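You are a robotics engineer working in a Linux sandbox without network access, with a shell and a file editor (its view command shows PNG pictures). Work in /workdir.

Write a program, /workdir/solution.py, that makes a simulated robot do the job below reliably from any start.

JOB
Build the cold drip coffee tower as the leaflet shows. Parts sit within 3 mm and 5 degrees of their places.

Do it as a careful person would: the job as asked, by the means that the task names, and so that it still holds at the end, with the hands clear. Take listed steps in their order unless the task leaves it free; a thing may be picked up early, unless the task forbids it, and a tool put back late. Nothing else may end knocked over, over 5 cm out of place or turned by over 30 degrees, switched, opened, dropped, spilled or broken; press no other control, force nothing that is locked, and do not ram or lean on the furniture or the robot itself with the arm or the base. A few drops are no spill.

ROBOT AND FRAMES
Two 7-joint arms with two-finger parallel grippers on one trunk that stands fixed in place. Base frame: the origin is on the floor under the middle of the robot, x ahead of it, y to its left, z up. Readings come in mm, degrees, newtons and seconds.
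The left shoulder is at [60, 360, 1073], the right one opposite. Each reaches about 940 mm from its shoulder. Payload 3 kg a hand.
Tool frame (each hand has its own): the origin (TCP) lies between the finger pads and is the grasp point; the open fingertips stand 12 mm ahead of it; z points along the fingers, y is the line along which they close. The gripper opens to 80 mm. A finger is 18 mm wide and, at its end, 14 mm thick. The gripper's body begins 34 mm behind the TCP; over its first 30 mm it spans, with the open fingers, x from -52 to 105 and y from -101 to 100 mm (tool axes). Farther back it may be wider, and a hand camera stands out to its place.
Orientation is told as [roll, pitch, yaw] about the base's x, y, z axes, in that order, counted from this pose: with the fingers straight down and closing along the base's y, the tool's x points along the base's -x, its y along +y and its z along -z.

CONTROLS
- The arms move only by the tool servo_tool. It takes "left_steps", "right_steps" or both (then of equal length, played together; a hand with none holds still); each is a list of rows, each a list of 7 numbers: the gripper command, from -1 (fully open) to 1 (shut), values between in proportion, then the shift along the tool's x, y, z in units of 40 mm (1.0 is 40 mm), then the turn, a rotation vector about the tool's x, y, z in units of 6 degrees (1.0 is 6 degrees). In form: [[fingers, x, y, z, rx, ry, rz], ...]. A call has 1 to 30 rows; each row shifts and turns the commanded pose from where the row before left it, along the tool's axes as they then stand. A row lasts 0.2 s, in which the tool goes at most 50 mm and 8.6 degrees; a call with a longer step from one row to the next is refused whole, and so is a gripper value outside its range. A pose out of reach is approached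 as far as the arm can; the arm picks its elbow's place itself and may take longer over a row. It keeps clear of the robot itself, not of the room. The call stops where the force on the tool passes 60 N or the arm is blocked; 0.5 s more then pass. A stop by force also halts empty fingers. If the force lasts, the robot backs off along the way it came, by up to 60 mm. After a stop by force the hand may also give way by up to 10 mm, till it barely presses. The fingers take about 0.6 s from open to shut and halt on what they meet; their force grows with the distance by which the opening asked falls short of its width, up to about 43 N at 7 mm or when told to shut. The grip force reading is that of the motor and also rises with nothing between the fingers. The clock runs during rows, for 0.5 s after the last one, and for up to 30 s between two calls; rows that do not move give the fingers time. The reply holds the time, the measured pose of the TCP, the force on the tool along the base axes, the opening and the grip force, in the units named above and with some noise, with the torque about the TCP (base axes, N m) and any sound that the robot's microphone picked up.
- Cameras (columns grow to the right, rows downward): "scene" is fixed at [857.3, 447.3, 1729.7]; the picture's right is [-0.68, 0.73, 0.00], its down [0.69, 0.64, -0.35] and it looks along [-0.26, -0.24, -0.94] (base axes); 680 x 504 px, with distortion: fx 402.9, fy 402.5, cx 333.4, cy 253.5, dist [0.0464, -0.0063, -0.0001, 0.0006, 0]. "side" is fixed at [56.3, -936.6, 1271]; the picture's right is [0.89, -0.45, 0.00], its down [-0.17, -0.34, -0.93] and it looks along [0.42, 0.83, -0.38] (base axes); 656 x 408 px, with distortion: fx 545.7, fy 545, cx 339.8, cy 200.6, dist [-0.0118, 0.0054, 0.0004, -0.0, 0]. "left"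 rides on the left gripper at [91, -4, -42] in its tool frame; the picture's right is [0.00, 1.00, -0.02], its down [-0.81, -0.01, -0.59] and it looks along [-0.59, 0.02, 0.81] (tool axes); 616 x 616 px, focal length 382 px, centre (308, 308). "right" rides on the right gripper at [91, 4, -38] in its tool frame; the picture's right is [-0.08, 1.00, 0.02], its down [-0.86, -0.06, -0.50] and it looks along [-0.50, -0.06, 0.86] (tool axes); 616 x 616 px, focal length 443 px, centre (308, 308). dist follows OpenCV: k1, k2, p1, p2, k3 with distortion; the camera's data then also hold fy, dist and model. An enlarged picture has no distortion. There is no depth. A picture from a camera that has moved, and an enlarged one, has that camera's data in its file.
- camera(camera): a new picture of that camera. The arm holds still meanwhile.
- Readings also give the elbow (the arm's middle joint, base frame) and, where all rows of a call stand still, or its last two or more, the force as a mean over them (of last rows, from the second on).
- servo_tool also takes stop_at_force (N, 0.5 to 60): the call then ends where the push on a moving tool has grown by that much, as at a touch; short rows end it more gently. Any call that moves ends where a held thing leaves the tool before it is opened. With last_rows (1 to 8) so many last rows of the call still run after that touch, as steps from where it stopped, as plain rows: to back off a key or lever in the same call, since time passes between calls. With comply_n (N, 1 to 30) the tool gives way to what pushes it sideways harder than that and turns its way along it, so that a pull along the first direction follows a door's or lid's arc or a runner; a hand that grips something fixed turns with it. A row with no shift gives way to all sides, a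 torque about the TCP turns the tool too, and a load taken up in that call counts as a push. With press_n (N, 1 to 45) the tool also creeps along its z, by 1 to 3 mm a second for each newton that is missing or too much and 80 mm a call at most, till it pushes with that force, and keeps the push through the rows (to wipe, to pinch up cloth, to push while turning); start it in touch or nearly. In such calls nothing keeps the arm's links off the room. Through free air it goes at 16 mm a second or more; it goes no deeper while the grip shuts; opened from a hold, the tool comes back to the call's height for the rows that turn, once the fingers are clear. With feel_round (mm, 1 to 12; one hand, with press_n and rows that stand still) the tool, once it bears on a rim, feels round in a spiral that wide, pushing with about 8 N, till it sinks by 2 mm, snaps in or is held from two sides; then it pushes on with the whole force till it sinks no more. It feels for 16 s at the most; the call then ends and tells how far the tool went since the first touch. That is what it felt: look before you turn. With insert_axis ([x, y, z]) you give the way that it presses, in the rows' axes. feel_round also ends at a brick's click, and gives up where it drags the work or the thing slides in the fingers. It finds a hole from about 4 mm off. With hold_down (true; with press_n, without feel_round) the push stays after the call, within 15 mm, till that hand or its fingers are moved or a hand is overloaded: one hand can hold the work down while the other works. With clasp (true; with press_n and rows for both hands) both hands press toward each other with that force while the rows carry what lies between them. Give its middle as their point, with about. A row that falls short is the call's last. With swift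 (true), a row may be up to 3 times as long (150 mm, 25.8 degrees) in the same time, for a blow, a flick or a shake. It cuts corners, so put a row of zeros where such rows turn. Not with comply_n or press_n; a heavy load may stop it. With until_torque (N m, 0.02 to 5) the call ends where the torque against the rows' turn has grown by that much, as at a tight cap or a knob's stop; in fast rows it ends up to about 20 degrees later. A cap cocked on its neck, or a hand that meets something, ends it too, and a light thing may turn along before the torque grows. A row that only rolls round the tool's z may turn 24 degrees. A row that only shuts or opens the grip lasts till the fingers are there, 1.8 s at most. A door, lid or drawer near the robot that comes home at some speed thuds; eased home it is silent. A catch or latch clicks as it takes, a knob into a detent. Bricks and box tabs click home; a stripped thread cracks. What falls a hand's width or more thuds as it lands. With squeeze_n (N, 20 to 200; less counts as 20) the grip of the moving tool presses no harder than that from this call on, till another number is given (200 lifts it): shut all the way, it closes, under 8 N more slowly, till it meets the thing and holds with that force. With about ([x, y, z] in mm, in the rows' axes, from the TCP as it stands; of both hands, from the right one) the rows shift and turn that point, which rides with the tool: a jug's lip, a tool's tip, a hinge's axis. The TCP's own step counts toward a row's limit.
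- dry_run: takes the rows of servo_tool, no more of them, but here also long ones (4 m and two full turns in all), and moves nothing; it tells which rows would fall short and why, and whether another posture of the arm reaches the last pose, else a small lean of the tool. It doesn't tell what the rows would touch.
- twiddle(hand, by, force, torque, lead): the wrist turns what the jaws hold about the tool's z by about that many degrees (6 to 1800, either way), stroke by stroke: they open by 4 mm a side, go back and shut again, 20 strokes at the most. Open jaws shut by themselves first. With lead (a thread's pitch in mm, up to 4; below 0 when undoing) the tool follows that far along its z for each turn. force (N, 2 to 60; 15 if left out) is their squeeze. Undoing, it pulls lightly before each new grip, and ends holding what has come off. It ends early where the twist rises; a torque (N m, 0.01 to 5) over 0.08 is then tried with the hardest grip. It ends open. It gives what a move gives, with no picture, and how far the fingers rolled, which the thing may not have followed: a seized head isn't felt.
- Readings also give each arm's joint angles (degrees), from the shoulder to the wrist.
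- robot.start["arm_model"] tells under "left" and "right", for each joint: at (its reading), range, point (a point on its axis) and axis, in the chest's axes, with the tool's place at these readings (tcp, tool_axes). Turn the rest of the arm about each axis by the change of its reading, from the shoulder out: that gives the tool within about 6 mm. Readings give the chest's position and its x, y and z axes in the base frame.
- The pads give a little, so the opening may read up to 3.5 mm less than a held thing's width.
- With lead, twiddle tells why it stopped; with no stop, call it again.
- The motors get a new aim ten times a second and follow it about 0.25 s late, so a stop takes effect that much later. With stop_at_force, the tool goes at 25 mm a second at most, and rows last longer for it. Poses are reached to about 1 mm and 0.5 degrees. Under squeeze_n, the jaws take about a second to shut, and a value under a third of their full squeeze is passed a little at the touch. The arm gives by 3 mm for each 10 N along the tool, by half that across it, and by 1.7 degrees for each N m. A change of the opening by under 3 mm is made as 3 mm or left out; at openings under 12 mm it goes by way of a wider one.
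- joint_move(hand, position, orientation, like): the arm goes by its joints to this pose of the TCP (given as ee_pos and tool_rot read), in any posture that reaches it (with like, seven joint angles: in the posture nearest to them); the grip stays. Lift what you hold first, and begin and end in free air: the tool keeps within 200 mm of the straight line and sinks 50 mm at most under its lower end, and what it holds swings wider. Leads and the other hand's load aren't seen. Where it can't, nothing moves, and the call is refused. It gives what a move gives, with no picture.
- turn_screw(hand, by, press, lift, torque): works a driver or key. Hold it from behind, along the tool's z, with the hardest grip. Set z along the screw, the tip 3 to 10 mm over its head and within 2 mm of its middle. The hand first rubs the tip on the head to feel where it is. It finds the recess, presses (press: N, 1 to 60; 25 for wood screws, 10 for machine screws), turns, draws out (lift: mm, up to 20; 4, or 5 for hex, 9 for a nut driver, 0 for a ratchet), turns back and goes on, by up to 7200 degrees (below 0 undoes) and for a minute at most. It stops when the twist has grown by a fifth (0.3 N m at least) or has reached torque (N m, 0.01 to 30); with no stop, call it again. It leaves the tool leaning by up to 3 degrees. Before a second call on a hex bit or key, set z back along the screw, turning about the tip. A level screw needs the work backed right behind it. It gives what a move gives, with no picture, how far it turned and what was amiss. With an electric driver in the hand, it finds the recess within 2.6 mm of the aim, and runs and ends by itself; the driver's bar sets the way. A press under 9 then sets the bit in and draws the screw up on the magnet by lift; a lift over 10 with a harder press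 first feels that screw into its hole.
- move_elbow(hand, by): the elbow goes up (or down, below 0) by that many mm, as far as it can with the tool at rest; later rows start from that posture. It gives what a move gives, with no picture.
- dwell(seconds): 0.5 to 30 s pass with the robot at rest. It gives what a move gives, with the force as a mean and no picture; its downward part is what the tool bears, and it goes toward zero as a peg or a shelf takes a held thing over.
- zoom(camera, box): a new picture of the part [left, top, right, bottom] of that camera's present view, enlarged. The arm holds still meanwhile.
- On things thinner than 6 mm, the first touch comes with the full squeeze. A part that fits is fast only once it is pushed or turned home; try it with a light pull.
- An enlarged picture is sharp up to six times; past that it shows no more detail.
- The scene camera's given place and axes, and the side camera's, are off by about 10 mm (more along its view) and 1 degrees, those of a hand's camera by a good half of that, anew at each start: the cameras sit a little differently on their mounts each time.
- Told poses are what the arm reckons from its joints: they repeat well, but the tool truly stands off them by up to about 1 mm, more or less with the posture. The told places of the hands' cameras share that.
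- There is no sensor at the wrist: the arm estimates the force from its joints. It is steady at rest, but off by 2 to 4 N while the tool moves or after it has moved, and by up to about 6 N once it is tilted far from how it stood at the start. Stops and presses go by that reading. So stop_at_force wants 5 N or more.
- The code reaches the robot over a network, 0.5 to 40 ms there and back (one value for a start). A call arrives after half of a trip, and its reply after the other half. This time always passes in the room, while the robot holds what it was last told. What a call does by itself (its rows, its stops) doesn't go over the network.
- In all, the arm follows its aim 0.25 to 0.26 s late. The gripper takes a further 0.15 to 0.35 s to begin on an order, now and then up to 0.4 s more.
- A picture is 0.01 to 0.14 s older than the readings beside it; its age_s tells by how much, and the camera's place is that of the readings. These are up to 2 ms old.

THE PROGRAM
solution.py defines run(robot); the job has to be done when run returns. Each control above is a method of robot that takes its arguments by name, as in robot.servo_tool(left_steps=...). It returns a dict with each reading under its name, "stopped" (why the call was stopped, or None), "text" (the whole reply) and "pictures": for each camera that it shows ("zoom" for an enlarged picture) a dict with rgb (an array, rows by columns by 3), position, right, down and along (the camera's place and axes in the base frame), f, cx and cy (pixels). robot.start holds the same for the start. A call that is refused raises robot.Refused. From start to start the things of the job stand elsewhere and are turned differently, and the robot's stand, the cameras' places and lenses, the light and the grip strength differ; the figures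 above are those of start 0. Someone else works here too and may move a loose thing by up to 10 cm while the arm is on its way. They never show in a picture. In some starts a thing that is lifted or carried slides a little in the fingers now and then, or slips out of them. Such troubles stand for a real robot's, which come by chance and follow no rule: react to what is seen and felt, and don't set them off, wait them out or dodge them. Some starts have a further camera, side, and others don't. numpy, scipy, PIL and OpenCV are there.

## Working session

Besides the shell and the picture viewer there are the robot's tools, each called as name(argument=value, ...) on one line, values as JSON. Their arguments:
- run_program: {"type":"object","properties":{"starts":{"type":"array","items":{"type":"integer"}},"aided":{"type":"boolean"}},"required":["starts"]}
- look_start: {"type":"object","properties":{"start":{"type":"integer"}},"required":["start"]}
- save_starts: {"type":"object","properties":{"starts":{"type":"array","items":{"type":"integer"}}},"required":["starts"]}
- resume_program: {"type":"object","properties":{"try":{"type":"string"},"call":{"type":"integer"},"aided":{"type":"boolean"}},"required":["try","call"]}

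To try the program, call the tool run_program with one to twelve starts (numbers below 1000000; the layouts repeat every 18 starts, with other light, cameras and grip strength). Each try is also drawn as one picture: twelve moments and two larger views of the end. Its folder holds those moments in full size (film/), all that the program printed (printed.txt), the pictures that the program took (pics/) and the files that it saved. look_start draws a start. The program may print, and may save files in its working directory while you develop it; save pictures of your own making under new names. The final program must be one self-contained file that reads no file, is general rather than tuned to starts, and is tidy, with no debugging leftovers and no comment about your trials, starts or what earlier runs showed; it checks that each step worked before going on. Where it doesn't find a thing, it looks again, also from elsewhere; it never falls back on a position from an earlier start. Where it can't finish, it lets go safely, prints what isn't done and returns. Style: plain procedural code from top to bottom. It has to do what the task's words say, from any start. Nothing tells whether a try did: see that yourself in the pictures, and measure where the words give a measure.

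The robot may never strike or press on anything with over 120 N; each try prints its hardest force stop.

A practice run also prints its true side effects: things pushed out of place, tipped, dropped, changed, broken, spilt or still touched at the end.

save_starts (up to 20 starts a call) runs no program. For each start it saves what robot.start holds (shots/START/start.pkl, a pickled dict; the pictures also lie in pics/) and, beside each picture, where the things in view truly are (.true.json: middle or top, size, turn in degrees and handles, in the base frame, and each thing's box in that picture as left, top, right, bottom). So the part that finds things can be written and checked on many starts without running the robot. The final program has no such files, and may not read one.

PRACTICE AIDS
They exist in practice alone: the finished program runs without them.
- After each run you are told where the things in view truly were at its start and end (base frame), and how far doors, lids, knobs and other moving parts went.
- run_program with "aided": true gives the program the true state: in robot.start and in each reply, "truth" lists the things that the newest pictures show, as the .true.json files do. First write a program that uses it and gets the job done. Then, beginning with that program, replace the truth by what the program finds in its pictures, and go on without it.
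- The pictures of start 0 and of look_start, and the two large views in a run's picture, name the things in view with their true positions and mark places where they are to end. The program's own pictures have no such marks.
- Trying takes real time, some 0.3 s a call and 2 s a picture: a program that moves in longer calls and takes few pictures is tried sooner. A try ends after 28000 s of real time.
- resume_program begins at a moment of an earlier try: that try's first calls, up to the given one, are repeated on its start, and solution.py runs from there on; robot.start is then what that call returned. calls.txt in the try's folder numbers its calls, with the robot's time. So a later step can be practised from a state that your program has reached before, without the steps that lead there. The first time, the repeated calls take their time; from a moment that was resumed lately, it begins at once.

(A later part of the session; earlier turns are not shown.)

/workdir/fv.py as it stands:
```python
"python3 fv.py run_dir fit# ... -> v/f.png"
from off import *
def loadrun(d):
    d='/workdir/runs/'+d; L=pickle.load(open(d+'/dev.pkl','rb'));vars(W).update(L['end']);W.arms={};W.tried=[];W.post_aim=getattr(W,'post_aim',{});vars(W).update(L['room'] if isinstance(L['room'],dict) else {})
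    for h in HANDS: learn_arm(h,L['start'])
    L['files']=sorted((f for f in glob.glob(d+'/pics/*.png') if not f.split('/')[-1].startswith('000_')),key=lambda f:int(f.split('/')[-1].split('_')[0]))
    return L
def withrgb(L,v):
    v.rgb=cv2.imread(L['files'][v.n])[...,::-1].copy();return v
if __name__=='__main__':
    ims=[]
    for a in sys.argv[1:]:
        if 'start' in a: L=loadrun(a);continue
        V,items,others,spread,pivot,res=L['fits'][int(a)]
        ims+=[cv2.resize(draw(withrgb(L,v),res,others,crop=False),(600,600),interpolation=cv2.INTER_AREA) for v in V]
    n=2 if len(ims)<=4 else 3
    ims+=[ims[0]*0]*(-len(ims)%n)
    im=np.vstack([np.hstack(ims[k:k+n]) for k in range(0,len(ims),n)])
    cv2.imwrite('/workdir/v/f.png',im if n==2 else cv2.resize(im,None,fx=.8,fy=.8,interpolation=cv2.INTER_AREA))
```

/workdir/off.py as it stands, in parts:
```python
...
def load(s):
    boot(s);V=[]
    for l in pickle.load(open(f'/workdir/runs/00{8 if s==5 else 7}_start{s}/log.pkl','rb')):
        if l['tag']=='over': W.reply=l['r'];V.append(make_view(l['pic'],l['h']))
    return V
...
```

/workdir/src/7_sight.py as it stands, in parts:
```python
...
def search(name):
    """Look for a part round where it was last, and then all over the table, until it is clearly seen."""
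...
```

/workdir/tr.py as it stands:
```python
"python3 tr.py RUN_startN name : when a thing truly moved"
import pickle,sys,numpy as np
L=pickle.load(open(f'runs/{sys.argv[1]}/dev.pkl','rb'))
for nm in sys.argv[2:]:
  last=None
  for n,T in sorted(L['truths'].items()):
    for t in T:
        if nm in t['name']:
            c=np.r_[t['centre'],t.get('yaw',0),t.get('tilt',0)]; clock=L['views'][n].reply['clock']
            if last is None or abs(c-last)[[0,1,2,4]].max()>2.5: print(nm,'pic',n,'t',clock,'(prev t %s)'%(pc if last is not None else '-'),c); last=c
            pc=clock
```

```bash
cd /workdir && export OMP_NUM_THREADS=1; for s in 74 78 66 76 87 88; do echo == $s; python3 tr.py 028_start$s base; done; grep -v "swing\|fit#" runs/028_start78/dev.txt | awk '/PLACE second/,/PICK cara/' | cut -c1-220 | head -70; grep -v "swing\|fit#" runs/028_start74/dev.txt | awk '/PICK carafe/,/PICK pale/' | cut -c1-220
```

```text
== 74
base pic 0 t 6.7 (prev t -) [730.  76. 777. 113.   0.]
== 78
base pic 0 t 7.6 (prev t -) [ 622.  362.  851. -175.    0.]
base pic 54 t 346.6 (prev t 337.7) [ 625.  361.  851. -174.    0.]
base pic 57 t 355.8 (prev t 346.6) [ 630.  361.  851. -174.    0.]
== 66
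base pic 0 t 6.6 (prev t -) [768.  80. 731.  91.   0.]
== 76
base pic 0 t 6.8 (prev t -) [724. 144. 864. -87.   0.]
base pic 51 t 350.6 (prev t 336.3) [725. 141. 864. -87.   0.]
== 87
base pic 0 t 7.8 (prev t -) [710. 300. 805. -86.   0.]
base pic 51 t 298.8 (prev t 272.4) [713. 299. 805. -86.   0.]
== 88
base pic 0 t 7.0 (prev t -) [770. 204. 856.  11.   0.]
PLACE second upright r[0,-2,213 t60 v w12]1.6 t 269.5 state 5 call 155
   joint [  0.  -69.5  92.6] -> [ -0.4 -70.8  92.3] lean 0.6
   glide r 281.3 line_up [ -7.4  68.5 -67.7] left [-0.5 -0.4 -0.8] 0.5 dF [ 1.5 -1.4  0.3] w 12.2 
   joint [ 2.   1.4 25.4] -> [-0.8  1.7 28.2] lean 0.4
   glide r 282.5 line_up [ 2.3 -0.7 -3.5] left [-0.2 -0.2 -0.4] 0.4 dF [ 1.1 -1.2  1.8] w 12.2 
   joint [-0.7 -0.8 25. ] -> [-1.   0.1 27. ] lean 0.3
   glide r 290.9 enter [  0.   0. -12.] left [ -0.5  -0.5 -11.6] 0.4 dF [  2.6  -1.4 -21. ] w 12.2 HIT
   ! servo_tool 308.1 the right tool went since the first touch: [-0.9, 0.3, -0.7]
   FEEL [-0.2  0.2 -0.7] 308.1
   glide r 308.8 enter [ 0.   0.  -0.7] left [ 0.1  0.5 -0.7] 0.1 dF [ 0.  -0.1  1. ] w 12.2 
   joint [ 1.4 -1.2 25.8] -> [ 1.4 -0.3 25.9] lean 0.4
   glide r 316.6 enter [  0.   0. -12.] left [  0.5  -0.5 -11.9] 0.3 dF [  0.2  -0.4 -13.9] w 12.2 HIT
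   ! servo_tool 335.7 the right tool went since the first touch: [-0.8, 0.4, -0.3]
   FEEL [ -1.6   1.  -22. ] 335.7
   glide r 337.7 insert [ 0.   0.  -9.5] left [-1.1 -0.1 -9.3] 0.7 dF [ 0.3 -0.3 -3.5] w 12.2 HIT
   joint [ 0.7 -0.8  3.3] -> [-3.8  0.6  4.6] lean 1.0
  before release second upright off [-2.3  2.2  4.5] ang 1.0 ('TRUE err', array([ 0.4, -0.4,  4.4]), 'tilt', 1, 'foot 6.7')
   glide r 344.4 insert [ 0.   0.  -3.3] left [ 0.1  0.3 -1.5] 0.2 dF [-0.8  1.2  3.9] w 12.2 
   glide r 346.6 insert [  0.1   0.3 -10.5] left [ -0.2   0.1 -10.4] 0.1 dF [ 0.1  0.2 -1.7] w 12.2 HIT
   joint [ 0.7 -0.3  4.5] -> [-3.9  0.8  5.2] lean 0.3
  before release second upright off [-3.2  0.8  5.2] ang 0.3 ('TRUE err', array([ 0.5, -0.5,  6.1]), 'tilt', 0, 'foot 6.7')
   glide r 353.3 insert [ 0.   0.  -3.4] left [ 0.2  0.1 -2.3] 0.1 dF [-0.5  0.1  4.9] w 12.2 
   glide r 355.8 insert [  0.2   0.1 -11.3] left [  0.1   0.1 -11.3] 0.1 dF [-0.3  0.5 -3.7] w 12.2 HIT
   joint [-0.1  1.5  5.3] -> [-1.2  0.2  2.9] lean 0.4
  before release second upright off [-2.   0.3  2.9] ang 0.4 ('TRUE err', array([ 1.3, -0.8,  5.2]), 'tilt', 0, 'foot 6.7')
   opening r 17.7 18.1
   glide r 361.5 let_go [  6.4 -69.6  48.8] left [-0.8  1.   0.6] 0.4 dF [ 1.1  0.8 -0.8] w 18.1 
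   joint [-1.2  0.2  2.9] -> [-3.2  0.2  2.3] lean 0.2
  after release second upright off [-3.5  0.5  2.3] ang 0.2 ('TRUE err', array([ 1.2, -0.7,  3.2]), 'tilt', 0, 'foot 6.7')
Setback: the second upright sits askew
   opening l 80.0 80.0
   opening r 80.0 79.8
   check base 0.85 493 
   check upright 0.99 431 
   LIKELIEST#0 second upright ['s66', 'l67'] sh 0.92 n 298 [571.7 354.5 965.6] lean 0 ([571.0, 355.0, 964.0], 0)
   LIKELIEST#1 second upright ['s66', 'l67', 'l68'] sh 0.90 n 482 [571.7 354.6 964.9] lean 0 ([571.0, 355.0, 964.0], 0)
PICK carafe l[-4,0,84 t45 v w48]0.6 t 391.4 state 6 call 243
PICK carafe l[0,0,77 t0 - w54]0.5 t 212.9 state 4 call 126
   opening l 62.2 62.4
   glide l 227.7 pick [ -1.2  -0.1 -54.4] left [-0.3 -0.2 -0.3] 0.4 dF [ 2.7 -0.7 -0.1] w 62.4 
   glide l 230.9 pick [ -0.4  -0.4 -25.9] left [-0.7 -0.3 -0. ] 0.4 dF [-2.4  0.7 -0.5] w 62.4 
   opening l 0.0 52.8
   grip carafe 54.2 52.8 58.2 True
   glide l 235.8 pick [ 0.  0. 50.] left [1.  0.2 1.9] 0.1 dF [-0.6  2.2 -4.2] w 52.8 
PLACE carafe l[0,0,77 t0 - w54]2.3 t 235.8 state 5 call 140
   joint [ -0.4   0.2 116.2] -> [ -0.3  -0.6 116.7] lean 0.2
   glide l 246.6 line_up [  -0.4    0.1 -108.3] left [-0.8  0.5 -0.2] 0.4 dF [-1.1 -1.3 -0.7] w 52.8 
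   joint [-0.8 -0.9  8.6] -> [-0.8 -0.6  9.2] lean 0.2
   glide l 256.5 enter [  0.   0. -12.] left [-0.4  0.3 -4.9] 0.2 dF [1.  0.8 1.1] w 52.8 HIT
   ! servo_tool 273.6 the left tool went since the first touch: [-0.8, -0.8, 0.0]
   FEEL [-0.3 -0.7 -0. ] 273.6
   glide l 275.2 insert [ 0.   0.  -7.7] left [-0.2 -0.3 -7.6] 0.5 dF [ 0.3  0.9 -5.3] w 52.8 HIT
   joint [ 0.4 -0.2  1.6] -> [ 0.9 -0.   1.8] lean 1.0
  before release carafe off [0.7 0.7 1.8] ang 1.0 ('TRUE err', array([ 0.8, -0.7,  2.4]), 'tilt', 0, 'foot 23.4')
   opening l 56.1 55.7
   glide l 278.5 let_go [ 1.4 -0.1 -2.6] left [-0.6  0.3 -0.4] 0.0 dF [-0.4 -2.1 -0.7] w 55.7 
   glide l 282.2 let_go [-0.7  0.1 92.6] left [-0.4  0.4 -0.5] 0.0 dF [0.9 1.2 1. ] w 55.7 
   joint [ 0.9 -0.   1.8] -> [ 0.3 -1.1  1.5] lean 0.8
  after release carafe off [ 0.1 -0.6  1.5] ang 0.8 ('TRUE err', array([1. , 0.3, 2. ]), 'tilt', 0, 'foot 23.4')
PICK pale shelf r[39,0,15 t15 ^ w66]1.1 t 295.5 state 6 call 177
```

```bash
cd /workdir && export OMP_NUM_THREADS=1; cat tr.py; grep -v "swing" runs/028_start78/dev.txt | awk '/PLACE second/,/Setback/' | grep "fit#\|joint" | cut -c1-150
```

```text
"python3 tr.py RUN_startN name : when a thing truly moved"
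import pickle,sys,numpy as np
L=pickle.load(open(f'runs/{sys.argv[1]}/dev.pkl','rb'))
for nm in sys.argv[2:]:
  last=None
  for n,T in sorted(L['truths'].items()):
    for t in T:
        if nm in t['name']:
            c=np.r_[t['centre'],t.get('yaw',0),t.get('tilt',0)]; clock=L['views'][n].reply['clock']
            if last is None or abs(c-last)[[0,1,2,4]].max()>2.5: print(nm,'pic',n,'t',clock,'(prev t %s)'%(pc if last is not None else '-'),c); last=c
            pc=clock
   fit#38 upright ['r39', 'l40', 's41'] sh 0.95 n 585 [ 1.8 -0.3  0.1 -0.3  0.3 -0. ]
   fit#39 base ['r39'] sh 0.00 n 0 [0. 0. 0. 0. 0. 0.]
   fit#40 base ['l40'] sh 0.68 n 249 [-1.6  0.3  1.6  0.  -0.  -0.1]
   fit#41 base ['s41'] sh 0.81 n 220 [-0.4 -0.2  1.8 -0.  -0.  -0. ]
   fit#42 upright ['r39'] sh 1.00 n 160 [ 0.3 -0.2 -0.6  0.1  0.4 -0.1]
   fit#43 upright ['l40'] sh 0.92 n 235 [ 0.9 -0.  -0.5 -0.3  0.2  0.2]
   fit#44 upright ['s41'] sh 1.00 n 191 [0.2 0.5 0.5 0.1 0.6 0. ]
   joint [  0.  -69.5  92.6] -> [ -0.4 -70.8  92.3] lean 0.6
   fit#45 upright ['r42', 'l43', 's44'] sh 0.85 n 591 [ 2.  -0.3  0.3 -0.2 -0.3  0.2]
   fit#46 base ['r42'] sh 0.00 n 0 [0. 0. 0. 0. 0. 0.]
   fit#47 base ['l43'] sh 0.61 n 262 [-0.3 -0.1 -0.9 -0.  -0.  -1.1]
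   fit#48 base ['s44'] sh 0.90 n 143 [ 2.3  0.3  0.1  0.  -0.   0. ]
   fit#49 upright ['r42'] sh 1.00 n 160 [ 0.1 -0.1 -0.2  0.   0.  -0. ]
   fit#50 upright ['l43'] sh 1.00 n 252 [-2.1  2.1 -0.6  0.1 -0.1  0.4]
   fit#51 upright ['s44'] sh 0.99 n 173 [-1.   0.6 -0.1 -0.   0.   0. ]
   joint [ 2.   1.4 25.4] -> [-0.8  1.7 28.2] lean 0.4
   fit#52 upright ['r45', 'l46', 's47'] sh 0.88 n 597 [ 2.6 -0.7  0.6 -0.2 -0.3  0.2]
   fit#53 base ['r45'] sh 0.00 n 0 [0. 0. 0. 0. 0. 0.]
   fit#54 base ['l46'] sh 0.68 n 264 [-0.5 -1.7 -5.  -0.   0.  -0.2]
   fit#55 base ['s47'] sh 0.80 n 162 [-0.   0.8 -0.1  0.  -0.   0.3]
   fit#56 upright ['r45'] sh 1.00 n 162 [ 0.1 -0.5 -0.2  0.   0.  -0.1]
   fit#57 upright ['l46'] sh 0.96 n 265 [-0.9  1.9  0.   0.2 -0.2  0.4]
   fit#58 upright ['s47'] sh 0.99 n 171 [-1.3  0.7 -0.4  0.1 -0.   0. ]
   joint [-0.7 -0.8 25. ] -> [-1.   0.1 27. ] lean 0.3
   fit#59 upright ['r48', 'l49', 's50'] sh 0.90 n 592 [ 2.6 -0.4  0.6 -0.2 -0.7  0.2]
   fit#60 base ['r48'] sh 0.00 n 0 [0. 0. 0. 0. 0. 0.]
   fit#61 base ['l49'] sh 0.58 n 263 [-2.4  0.7  0.2  0.  -0.  -0.9]
   fit#62 base ['s50'] sh 0.75 n 184 [-0.2  1.6 -0.2  0.  -0.   0.2]
   fit#63 upright ['r48'] sh 1.00 n 164 [ 0.1 -0.2 -0.2  0.  -0.2 -0. ]
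   fit#64 upright ['l49'] sh 0.98 n 256 [-1.   2.2  0.2  0.1 -0.5  0.3]
   fit#65 upright ['s50'] sh 0.95 n 171 [-0.8  0.5 -0.1 -0.1 -0.4  0. ]
   joint [ 1.4 -1.2 25.8] -> [ 1.4 -0.3 25.9] lean 0.4
   fit#66 upright ['r51', 'l52', 's53'] sh 0.76 n 522 [ 0.9 -0.4  0.  -0.8  0.4 -0.5]
   fit#67 base ['r51'] sh 0.00 n 0 [0. 0. 0. 0. 0. 0.]
   fit#68 base ['l52'] sh 0.57 n 233 [ 2.1 -3.6 -0.1  0.  -0.  -0.5]
   fit#69 base ['s53'] sh 0.91 n 141 [ 4.4 -2.8  0.1  0.  -0.   0.6]
   fit#70 upright ['r51'] sh 1.00 n 158 [ 0.2 -0.6 -0.3  0.   0.4 -0.1]
   fit#71 upright ['l52'] sh 0.90 n 241 [-1.9  1.7 -0.6  0.1  0.4  0.6]
   fit#72 upright ['s53'] sh 0.88 n 130 [-0.5  0.2  0.2  0.   0.7  0.1]
   joint [ 0.7 -0.8  3.3] -> [-3.8  0.6  4.6] lean 1.0
   fit#73 upright ['r54', 'l55', 's56'] sh 0.75 n 535 [ 2.3 -0.4  0.4 -1.3 -0.4 -0.2]
   fit#74 base ['r54'] sh 0.00 n 0 [0. 0. 0. 0. 0. 0.]
   fit#75 base ['l55'] sh 0.58 n 274 [-0.3 -0.5  0.3  0.  -0.  -0.8]
   fit#76 base ['s56'] sh 0.91 n 144 [ 2.5  0.2  0.1  0.  -0.   0.4]
   fit#77 upright ['r54'] sh 1.00 n 161 [ 0.2 -0.6 -0.4 -0.4  0.   0.2]
   fit#78 upright ['l55'] sh 0.93 n 242 [-0.8  2.  -0.  -0.3 -0.3  0.8]
   fit#79 upright ['s56'] sh 0.91 n 137 [-0.4  0.6  0.1 -0.7  0.   0.1]
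   joint [ 0.7 -0.3  4.5] -> [-3.9  0.8  5.2] lean 0.3
   fit#80 upright ['r57', 'l58', 's59'] sh 0.77 n 531 [ 2.7 -0.1  0.8 -0.6  0.1 -0.8]
   fit#81 base ['r57'] sh 0.00 n 0 [0. 0. 0. 0. 0. 0.]
   fit#82 base ['l58'] sh 0.57 n 233 [ 2.6 -0.3 -0.1  0.  -0.  -1.2]
   fit#83 base ['s59'] sh 0.72 n 144 [ 2.3  0.4  0.2 -0.  -0.  -0. ]
   fit#84 upright ['r57'] sh 1.00 n 161 [ 0.2 -0.3 -0.4  0.4  0.3 -0.4]
   fit#85 upright ['l58'] sh 0.91 n 238 [-0.2  2.1  0.3  0.4  0.2  0.2]
   fit#86 upright ['s59'] sh 0.90 n 132 [-0.3  0.8  0.   0.1  0.4 -0.4]
   joint [-0.1  1.5  5.3] -> [-1.2  0.2  2.9] lean 0.4
   fit#87 upright ['r60', 'l61', 's62'] sh 0.88 n 682 [ 0.7 -0.  -3.4  0.   0.6  0.7]
   fit#88 base ['r60'] sh 0.00 n 0 [0. 0. 0. 0. 0. 0.]
   fit#89 base ['l61'] sh 0.57 n 252 [-0.1 -0.2 -1.3 -0.  -0.  -0.8]
   fit#90 base ['s62'] sh 0.92 n 243 [ 2.1  0.4  1.1 -0.  -0.   0.4]
   fit#91 upright ['r60'] sh 1.00 n 141 [ 0.4  0.1  0.8  0.1 -0.2 -0.2]
   fit#92 upright ['l61'] sh 0.94 n 283 [-2.4  0.7  2.4 -0.2 -0.3 -1. ]
   fit#93 upright ['s62'] sh 0.97 n 236 [-0.9  0.3  4.2 -0.2 -0.2 -0.6]
   joint [-1.2  0.2  2.9] -> [-3.2  0.2  2.3] lean 0.2
```

```bash
cd /workdir && export OMP_NUM_THREADS=1; python3 fv.py 028_start78 82 83 85 86; python3 - <<'E'
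import pickle
L=pickle.load(open('runs/028_start74/dev.pkl','rb'))
last=None
for n,T in sorted(L['truths'].items()):
    for t in T:
        if 'base' in t['name']:
            if last is None: print(t)
            c=(tuple(t['centre']),t.get('turn'))
            if c!=last: print(n,L['views'][n].reply['clock'],c); last=c
E
```

```text
{'name': 'tower base', 'centre': [730.0, 76.0, 777.0], 'size': [190.0, 123.0, 28.0], 'yaw': 113.0, 'tilt': 0, 'foot_top_z': [763.0, 791.0]}
0 6.7 ((730.0, 76.0, 777.0), None)
23 156.7 ((730.0, 78.0, 777.0), None)
51 275.2 ((731.0, 78.0, 777.0), None)
54 282.2 ((730.0, 78.0, 777.0), None)
```

View /workdir/v/f.png

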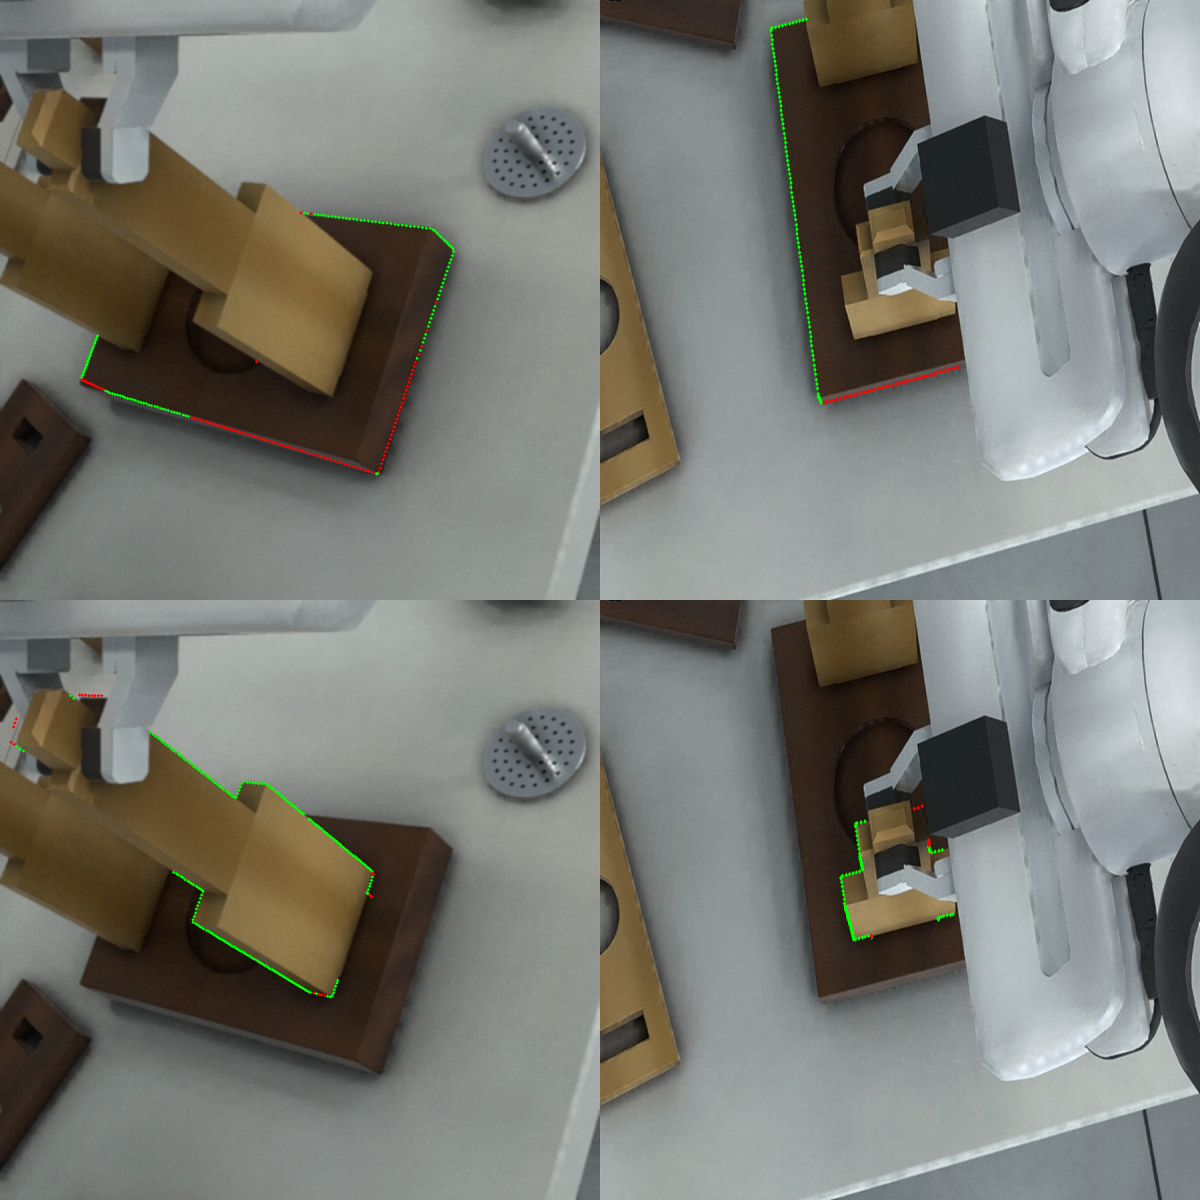

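```bash
cd /workdir && sed -i 's/\[\[0,1,2,4\]\]/[[0,1,2,4]+[3]*(nm=="base")]/' tr.py; for s in 74 66; do python3 tr.py 028_start$s base; done; grep -v "swing" runs/028_start74/dev.txt | awk '/PICK first/,/PICK second/' | cut -c1-170
```

```text
base pic 0 t 6.7 (prev t -) [730.  76. 777. 113.   0.]
base pic 51 t 275.2 (prev t 246.6) [731.  78. 777. 106.   0.]
base pic 0 t 6.6 (prev t -) [768.  80. 731.  91.   0.]
base pic 70 t 447.8 (prev t 419.1) [768.  80. 731.  88.   0.]
PICK first upright l[8,0,93 t75 ^ w66]1.3 t 86.8 state 0 call 47
   opening l 75.0 74.9
   fit#2 upright ['l15'] sh 0.89 n 377 [-0.3 -0.4 -0.1  0.  -0.   0. ]
   glide l 119.9 pick [ -7.6   0.3 -53.8] left [0.  0.5 1. ] 0.4 dF [ 0.9 -0.3  1.1] w 74.9 
   fit#3 upright ['l16'] sh 0.63 n 526 [-1. -0.  0.  0. -0.  0.]
   glide l 123.2 pick [ -3.    0.4 -24.7] left [-0.5 -0.1  0.1] 0.4 dF [ 0.9  1.7 -0.9] w 74.9 
   opening l 0.0 66.5
   grip first upright 67.0 66.5 57.6 True
   glide l 128.4 pick [ 0.  0. 50.] left [-0.2 -0.6 -0.3] 0.1 dF [ 3.6 -0.8 -2. ] w 66.5 
PLACE first upright l[8,0,93 t75 ^ w66]1.1 t 128.4 state 1 call 59
   fit#4 upright ['l17', 'r18', 's19'] sh 1.00 n 688 [ 0.4 -0.  -0.1  0.4  0.2 -0. ]
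   fit#5 base ['l17'] sh 1.00 n 4 [ 0.   0.2  0.   0.  -0.   0. ]
   fit#6 base ['r18'] sh 0.96 n 466 [-0.4  1.6  1.  -0.  -0.  -0. ]
   fit#7 base ['s19'] sh 1.00 n 181 [-0.   0.3  1.4 -0.  -0.   0. ]
   fit#8 upright ['l17'] sh 1.00 n 174 [ 0.9 -0.1 -0.4  0.4  0.2  0.1]
   fit#9 upright ['r18'] sh 1.00 n 209 [ 0.1 -0.4 -0.2 -0.1  0.6 -0.5]
   fit#10 upright ['s19'] sh 1.00 n 346 [ 0.9 -0.  -0.1  0.5  0.2 -0.2]
   joint [77.1  0.3 72.3] -> [76.7 -0.1 72.6] lean 0.2
   glide l 142.2 line_up [ 29.9 -70.9 -49. ] left [-0.7  1.  -0.1] 0.4 dF [ 0.9 -0.9  1.3] w 66.5 
   fit#11 upright ['l20', 'r21', 's22'] sh 0.88 n 593 [ 1.  -0.2 -0.2 -0.1 -0.1  0.2]
   fit#12 base ['l20'] sh 1.00 n 2 [ 0.   0.4 -0.1  0.  -0.  -0. ]
   fit#13 base ['r21'] sh 0.96 n 331 [-0.6  1.4  0.8  0.  -0.  -0. ]
   fit#14 base ['s22'] sh 1.00 n 115 [-0.2 -0.2 -0.1  0.  -0.  -0.1]
   fit#15 upright ['l20'] sh 0.96 n 177 [ 0.9 -0.1 -0.2  0.  -0.1  0.1]
   fit#16 upright ['r21'] sh 0.98 n 234 [ 0.9  0.4  0.2 -0.4  0.3 -0.7]
   fit#17 upright ['s22'] sh 0.92 n 183 [ 0.2 -0.5  0.2  0.1 -0.1 -0.2]
   joint [-1.3 -0.9 23.7] -> [-1.2 -1.1 24.3] lean 0.3
   glide l 152.6 enter [  0.   0. -12.] left [-0.4 -0.3  0.5] 0.0 dF [-1.  -0.4  2.2] w 66.5 
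   glide l 153.7 insert [ 0.   0.  -7.9] left [-0.1 -0.  -0.2] 0.0 dF [1.1 2.1 1.7] w 66.5 
   glide l 156.7 insert [-0.1 -0.  -9.2] left [ 0.  -0.6 -6.4] 0.1 dF [ 0.5 -2.2 -0.8] w 66.5 HIT
   fit#18 upright ['l23', 'r24', 's25'] sh 0.92 n 561 [ 0.5 -0.1 -0.4 -0.2 -0.1  0.4]
   fit#19 base ['l23'] sh 0.00 n 0 [0. 0. 0. 0. 0. 0.]
   fit#20 base ['r24'] sh 0.88 n 217 [ 1.   0.7  0.7 -0.  -0.  -0.1]
   fit#21 base ['s25'] sh 1.00 n 122 [ 1.2 -0.7 -0.4  0.  -0.  -0.1]
   fit#22 upright ['l23'] sh 0.97 n 166 [ 0.3  0.1 -0.5 -0.1 -0.   0.2]
   fit#23 upright ['r24'] sh 0.99 n 194 [ 0.5  1.   0.1 -0.4  0.3 -0.7]
   fit#24 upright ['s25'] sh 0.93 n 200 [-0.   0.2 -0.3 -0.1 -0.2 -0.4]
   joint [ 1.  -0.   0.4] -> [-0.   0.4  0.4] lean 0.0
  before release first upright off [-0.1  0.4  0.4] ang 0.2 ('TRUE err', array([ 0.3, -0.8,  0.6]), 'tilt', 0, 'foot 7.1')
   opening l 72.0 72.5
   glide l 162.7 let_go [-29.2  71.3  31. ] left [ 0.1  0.1 -0.2] 0.0 dF [-1.6  0.9  1. ] w 72.5 
   fit#25 upright ['l26', 'r27', 's28'] sh 0.94 n 852 [ 0.1  0.1  0.1  0.1 -0.1 -0.1]
   fit#26 base ['l26'] sh 0.84 n 157 [-0.4  0.3 -0.7 -0.   0.  -0. ]
   fit#27 base ['r27'] sh 0.95 n 401 [-0.3  1.1  0.6 -0.  -0.  -0. ]
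   fit#28 base ['s28'] sh 1.00 n 224 [-0.  -0.2  0.2 -0.  -0.  -0. ]
   fit#29 upright ['l26'] sh 0.96 n 283 [ 0.1  0.1 -0.   0.3  0.   0.1]
   fit#30 upright ['r27'] sh 1.00 n 266 [-0.4 -0.5  0.4 -0.7  0.6 -0.1]
   fit#31 upright ['s28'] sh 0.99 n 298 [0.5 0.2 0.3 0.1 0.1 0.2]
   joint [-0.   0.4  0.4] -> [0.1 0.1 0.4] lean 0.1
  after release first upright off [-0.   0.   0.4] ang 0.2 ('TRUE err', array([ 0.4, -0.8,  0.5]), 'tilt', 0, 'foot 7.1')
PICK second upright l[9,0,94 t60 v w66]2.0 t 162.7 state 2 call 87
```

```bash
cd /workdir && cat > t13.py <<'E'
import glob,re,sys,numpy as np
name=sys.argv[1]
for d in sorted(glob.glob('runs/02[578]_start*/dev.txt')):
    T=open(d).read()
    m=re.search(r'tall (\S+)',T)
    if not m: continue
    tall=float(m[1]);on=False;out=[]
    for l in T.split('\n'):
        if l.startswith(('PLACE','PICK')): on=l.startswith('PLACE '+name)
        if not on: continue
        v=[np.array(x.split(),float) for x in re.findall(r'\[([-\d. ]+)\]',l)]
        if ' enter ' in l and v[0][2]==-12: out.append('%.1f%s'%(float(sys.argv[2])*tall+3.5-12-v[1][2],'H'*('HIT' in l)))
        if 'FEEL' in l: out.append('F%.1f'%v[0][2])
        if ' insert ' in l: out.append('i%.1f'%(v[0][2]-v[1][2]))
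        if 'before release' in l: out.append('off%.1f '%v[0][2]+re.search(r'foot \S+|$',l)[0][:-2])
    print(d[5:-8],' '.join(out))
E
python3 t13.py carafe 5
```

```text
025_start13 -0.7H off-0.5 foot 22.9
025_start27 -0.7H off-1.2 foot 23.0
025_start36 0.1H off0.6 foot 22.5
025_start37 
025_start40 0.6H off1.7 foot 22.6
025_start45 -0.0H off-0.9 foot 24.0
025_start46 1.1H off1.5 foot 23.3
025_start47 0.2H off0.7 foot 23.0
025_start48 6.8H F-3.0 i-0.1 off2.8 foot 24.0
025_start50 0.7H off0.5 foot 22.5
025_start52 0.9H off0.9 foot 22.9
025_start53 1.1H off1.0 foot 22.5
027_start30 0.3H off-0.2 foot 22.9
027_start37 0.6H off1.2 foot 23.1
027_start45 -0.5H off-1.0 foot 23.0
027_start48 2.3H F0.5 i0.0 off1.9 foot 22.9
027_start53 1.7 off0.5 foot 22.5
027_start55 1.4H off1.2 foot 23.1
027_start63 -0.0H off-0.2 foot 23.0
027_start64 1.0H off1.1 foot 23.3
027_start65 0.5H off0.5 foot 23.0
027_start68 1.7H F-0.0 i0.0 off2.3 foot 22.5
028_start54 0.6H off0.5 foot 22.5
028_start66 1.4H F-0.2 i0.0 off2.2 foot 22.9
028_start74 1.3H F-0.0 i-0.1 off1.8 foot 23.4
028_start75 -0.1H off0.1 foot 23.3
028_start76 1.8H off1.6 foot 22.6
028_start77 1.2H off1.4 foot 23.4
028_start78 1.7 off1.7 foot 23.1
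028_start79 2.1H off1.4 foot 22.4
028_start80 0.9 off1.4 foot 22.9
028_start85 -0.5H off-0.5 foot 22.9
028_start87 1.7H F-0.1 i-0.2 off1.7 foot 23.1
028_start88 1.5H off0.8 foot 22.9
```

```bash
cd /workdir && paste <(python3 t13.py "tank lid" 7 | cut -c1-70| awk '{printf "%-62s\n",$0}') <(python3 t13.py "grounds" 12 | cut -d' ' -f2- | awk '{printf "%-50s\n",$0}') <(python3 t13.py "water" 12| cut -d' ' -f2-)
```

```text
025_start13 0.0 1.1 i0.1 off2.1 foot 301.6                    	4.1 i-5.0 off0.7 foot 123.8                       	5.1 i-1.0 i-4.0 off0.2 foot 220.0
025_start27 -1.7 1.0 off0.8 foot 301.0                        	2.4 i-2.0 off-0.2 foot 124.4                      	4.2 i-1.3 i-2.7 off0.5 foot 220.5
025_start36 -2.9 -0.4 off0.3 foot 300.5                       	3.2 i-3.0 off0.2 foot 124.1                       	2.1 i-2.1 off0.4 foot 219.2
025_start37                                                   	                                                  	
025_start40 -0.8 0.5 off0.2 foot 299.8                        	4.0 i-4.1 off-0.3 foot 123.2                      	6.2 i-2.7 i-2.7 off0.7 foot 219.2
025_start45                                                   	2.6 i-2.2 off0.5 foot 124.4                       	
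025_start46 -2.6 0.7 off0.5 foot 299.9                        	3.0 i-2.3 off0.4 foot 123.6                       	2.3 i-1.8 off0.5 foot 218.8
025_start47 -0.7 0.5 off0.2 foot 301.1                        	1.9 i-2.3 off0.3 foot 123.7                       	3.5 i-3.2 off0.3 foot 220.1
025_start48                                                   	                                                  	
025_start50 -1.6 0.3 off0.9 foot 300.9                        	1.2 i-0.9 off0.4 foot 124.0                       	1.2 off1.4 foot 220.9
025_start52 0.2 0.4 off0.7 foot 301.5                         	5.0 i-2.2 i-2.2 off0.3 foot 123.4                 	5.6 i-2.5 i-2.8 off0.3 foot 220.4
025_start53 1.2 1.7 i-1.2 off0.4 foot 300.2                   	4.6 i-1.2 i-2.9 off0.3 foot 122.9                 	5.7 i-2.3 i-3.4 off-0.1 foot 218.9
027_start30 -2.1 0.5H off0.6 foot 301.9                       	0.9 off0.5 foot 124.6                             	1.1 off1.2 foot 221.9
027_start37 -0.2 1.4H off0.8 foot 301.4                       	1.8 i-0.9 off0.6 foot 124.3                       	2.0 i-1.7 off0.5 foot 220.0
027_start45 -3.5 1.0 off0.2 foot 301.0                        	1.2 off1.0 foot 125.4                             	2.9 i-1.8 off0.8 foot 220.5
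027_start48 -0.9 0.6 off0.6 foot 301.9                        	1.9 off1.3 foot 124.6                             	0.8 off1.4 foot 221.9
027_start53 0.7 1.1 off0.5 foot 300.2                         	4.4 i-3.4 off0.5 foot 123.7                       	6.9 i-3.3 i-3.0 off0.1 foot 218.9
027_start55 -0.5 1.6 i-0.3 off1.7 foot 301.4                  	2.7 i-1.7 off0.4 foot 124.3                       	1.9 off1.9 foot 222.2
027_start63 -2.4 -0.1 off0.1 foot 301.0                       	1.7 i-1.9 off0.8 foot 124.4                       	4.1 i-3.7 off0.2 foot 220.5
027_start64 -1.5 0.7 off0.5 foot 299.9                        	2.0 i-2.3 off0.7 foot 123.6                       	3.3 i-2.9 off0.3 foot 218.8
027_start65 -0.0 0.3 off0.6 foot 301.1                        	2.1 i-1.2 off0.5 foot 123.7                       	3.9 i-3.3 off0.6 foot 220.1
027_start68 -2.3 0.4 off0.2 foot 300.9                        	2.1 i-1.7 off0.6 foot 124.0                       	1.4 off1.1 foot 220.9
028_start54 -2.0 0.3 off0.1 foot 300.5                        	2.5 i-2.7 off-0.1 foot 124.1                      	1.9 i-1.8 off0.3 foot 219.2
028_start66 -0.9 1.0 off0.6 foot 301.9                        	0.9 off1.0 foot 124.6                             	1.1 off1.0 foot 220.7
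028_start74 -0.0 -0.1 off0.4 foot 301.2                       	3.1 i-1.9 off0.4 foot 124.1                       	4.5 i-1.6 i-3.0 off0.3 foot 220.8
028_start75 1.2 1.5 off1.4 foot 301.7                         	3.6 i-3.7 off-0.1 foot 124.5                      	5.5 i-2.9 i-2.4 off0.8 foot 220.3
028_start76 1.0 0.7 off0.5 foot 300.8                         	4.5 i-2.3 i-2.1 off0.2 foot 123.2                 	5.8 i-1.9 i-2.6 off0.6 foot 219.2
028_start77 2.1 1.6 off0.8 foot 301.1                         	5.9 i-2.4 i-3.4 off0.2 foot 123.7                 	5.9 i-3.8 i-3.1 off0.5 foot 219.8
028_start78 -0.7 1.9 off0.9 foot 301.3                        	3.6 i-3.3 off0.2 foot 123.2                       	4.8 i-2.4 i-2.2 off0.4 foot 219.5
028_start79 -0.7 0.3 off0.3 foot 299.9                        	3.7 i-3.4 off0.2 foot 123.0                       	3.8 i-2.8 off0.4 foot 218.9
028_start80 0.4 0.6 off-0.6 foot 300.7                        	3.3 i-3.8 off-0.2 foot 123.5                      	2.8 i-2.3 off0.4 foot 219.1
028_start85 1.1 0.6 off0.9 foot 300.7                         	3.6 i-3.6 off-0.3 foot 123.8                      	5.1 i-2.7 i-2.4 off0.1 foot 220.0
028_start87 -2.4 0.7 off0.8 foot 300.3                        	4.0 i-3.7 off0.1 foot 123.2                       	4.3 i-1.2 i-3.3 off0.2 foot 219.5
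028_start88 -0.2 0.4 off0.5 foot 301.5                        	4.2 i-1.3 i-2.9 off0.1 foot 123.4                 	5.6 i-2.6 i-2.7 off0.4 foot 219.5
```

```bash
cd /workdir && cat > fin.py <<'E'
"final true offsets from the base (aided runs)"
import glob,pickle,sys,numpy as np
for r in sys.argv[1:]:
  for d in sorted(glob.glob(f'runs/{r}_start*')):
    if 'tower is built' not in open(d+'/dev.txt').read(): continue
    L=pickle.load(open(d+'/dev.pkl','rb'));T={t['name']:t for t in L['truth']}
    b=T['tower base'];a=np.radians(b['yaw']);R=np.array([[np.cos(a),-np.sin(a)],[np.sin(a),np.cos(a)]])
    print(d[5:],'%.2f'%L['end']['wide'],' '.join('%s %4.1f%5.1f%s'%(n.split()[-1][:3],*(o:=(np.array(T[n]['centre'])-b['centre'])[:2]@R),'!' if np.hypot(*o)>2.1 else ' ')+('t%d'%T[n]['tilt'] if T[n]['tilt']>1 else '') for n in ('glass carafe','pale shelf','grounds glass','shower screen','dark shelf','water tank','drip valve','tank lid')))
E
python3 fin.py 025 027 028
```

```text
025_start13 1.09 car  0.1  1.0  she -0.9  1.1  gla  0.1  1.0  scr  0.1  2.0  she  1.1  0.9  tan  1.1  0.9  val  1.1  0.9  lid  1.0 -0.1 
025_start27 0.85 car  0.1  1.0  she  0.1  1.0  gla  0.0  0.0  scr -0.9  1.1  she  0.0  0.0  tan  0.0  0.0  val  0.0  0.0  lid  0.0  0.0 
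025_start36 0.92 car  0.1 -1.0  she  0.1 -1.0  gla  1.0  0.1  scr -0.1  1.0  she  1.0  0.1  tan  0.9  1.1  val  0.9  1.1  lid  0.9  1.1 
025_start40 1.10 car  1.0 -0.0  she  0.0  0.0  gla  0.0  0.0  scr  0.0  0.0  she  1.0  1.0  tan  1.0 -0.0  val  1.0 -0.0  lid  2.0 -0.0 
025_start46 0.89 car  1.0  0.2  she  0.0  0.0  gla -1.0 -0.2  scr -1.2  0.8  she  0.0  0.0  tan  1.2 -0.8  val  1.0  0.2  lid  2.1 -0.6!
025_start47 0.90 car  0.6  0.8  she  0.6  0.8  gla  0.6  0.8  scr -0.8  0.6  she -0.8  0.6  tan -0.2  1.4  val -0.8  0.6  lid -1.0  2.0!
025_start50 0.94 car -1.3 -0.6  she -0.3 -0.9  gla  0.0  0.0  scr -0.6  1.3  she  0.0  0.0  tan -0.9  0.3  val -0.9  0.3  lid -0.9  0.3 
025_start52 0.99 car  1.0 -0.2  she  1.0 -0.2  gla  1.2  0.8  scr  1.0 -0.2  she  1.0 -0.2  tan  1.0 -0.2  val  1.0 -0.2  lid  1.2  0.8 
025_start53 1.01 car  0.2  1.0  she  0.0  0.0  gla  0.2  1.0  scr  0.0  0.0  she  0.0  0.0  tan -1.0  0.2  val -1.0  0.2  lid -1.0  0.2 
027_start30 0.88 car -1.0  1.0  she  0.0  1.0  gla  0.0  1.0  scr  0.0  1.0  she  0.0  0.0  tan  1.0 -0.0  val  1.0 -0.0  lid  0.0  0.0 
027_start37 0.90 car  0.6 -1.3  she  0.0  0.0  gla  0.0  0.0  scr -1.0  0.3  she  0.0  0.0  tan -1.0  0.3  val -1.9  0.6  lid -1.9  0.6 
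027_start45 0.85 car -1.1 -0.9  she -1.0  0.1  gla  0.0  0.0  scr -1.1 -0.9  she  0.0  0.0  tan  1.0 -0.1  val  1.1  0.9  lid  1.1  0.9 
027_start48 0.88 car  1.0  0.1  she  0.0  0.0  gla  0.0  0.0  scr -0.1  1.0  she  0.1 -1.0  tan  0.1 -2.0  val  0.1 -2.0  lid  0.1 -2.0 
027_start53 1.01 car  0.0  0.0  she -0.1  1.0  gla -0.2  2.0  scr -1.2  1.9! she  0.0  0.0  tan  0.0  0.0  val  0.0  0.0  lid  0.0  0.0 
027_start55 0.90 car  0.6 -1.3  she  0.0  0.0  gla  1.3  0.6  scr  0.9 -0.3  she  0.0  0.0  tan -0.9  0.3  val -0.9  0.3  lid -1.9  0.7 
027_start63 0.85 car  0.0  0.0  she  0.0  0.0  gla -1.0  0.1  scr -1.0  0.1  she  0.0  0.0  tan  1.0 -0.1  val  1.0 -0.1  lid  1.0 -0.1 
027_start64 0.89 car -1.0 -0.2  she -1.2  0.8  gla -0.2  1.0  scr  0.0  0.0  she -0.2  1.0  tan  0.8  1.2  val  0.8  1.2  lid  0.8  1.2 
027_start65 0.90 car  0.0  0.0  she  0.8 -0.6  gla  0.0  0.0  scr  0.0  0.0  she  0.6  0.8  tan -0.2  1.4  val -0.2  1.4  lid -0.2  1.4 
027_start68 0.94 car -1.0  0.3  she  1.3  0.6  gla  1.3  0.6  scr  0.6  1.9  she  0.3  1.0  tan  1.3  0.6  val  1.3  0.6  lid  0.3  1.0 
028_start54 0.92 car  1.1 -0.9  she  0.0  0.0  gla -1.0 -0.1  scr -2.1  0.9! she  1.0  0.1  tan  1.0  0.1  val  0.0  0.0  lid -0.1  1.0 
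028_start66 0.88 car -0.0  1.0  she  0.0  0.0  gla -0.0  1.0  scr  1.0  0.0  she -1.0 -0.0  tan -2.0 -1.1! val -2.0 -1.1! lid -1.0 -1.0 
028_start75 1.06 car  0.1 -1.0  she  0.0  0.0  gla  0.1 -1.0  scr -1.0 -0.1  she -0.1  1.0  tan -1.1  1.9! val -1.1  1.9! lid -1.1  1.9!
028_start76 1.11 car  0.1  1.0  she  0.0  0.0  gla  1.0 -0.1  scr  1.1  0.9  she  1.1  0.9  tan  0.1  1.0  val  0.1  1.0  lid  1.1  0.9 
028_start77 1.10 car  1.0  0.1  she  0.0  0.0  gla -0.1  1.0  scr -1.1  0.9  she  1.0  0.1  tan  0.0  0.0  val  0.0  0.0  lid -0.1  1.0 
028_start78 1.01 car  0.0  0.0  she  1.0 -0.1  gla  0.0  0.0  scr  0.0  0.0  she -1.0  0.1  tan -0.9  1.1  val -0.9  1.1  lid -1.0  0.1 
028_start79 1.04 car -0.3 -1.0  she  1.0 -0.3  gla  1.2  0.7  scr  2.2  0.4! she  0.7 -1.2  tan  1.6 -1.5! val  1.6 -1.5! lid  1.0 -0.3 
028_start80 1.06 car  0.0  0.0  she  0.0  0.0  gla  0.1 -1.0  scr  0.2 -2.0  she  0.9  1.1  tan  0.9  1.1  val  0.9  1.1  lid  1.9  1.2!
028_start85 1.09 car -1.0  0.1  she  0.0  0.0  gla  0.1  1.0  scr  0.1  2.0  she  0.0  0.0  tan  0.1  1.0  val  0.1  1.0  lid  0.1  1.0 
028_start87 1.00 car -0.1 -1.0  she  0.0  0.0  gla  0.9 -1.1  scr  1.0 -0.1  she  0.0  0.0  tan -0.9  1.1  val -0.9  1.1  lid  0.1  2.0 
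028_start88 0.99 car  0.2  1.0  she  0.2  1.0  gla  0.2  1.0  scr  0.2  1.0  she  1.0 -0.2  tan  0.0  0.0  val  0.2  1.0  lid  1.0 -0.2 
```

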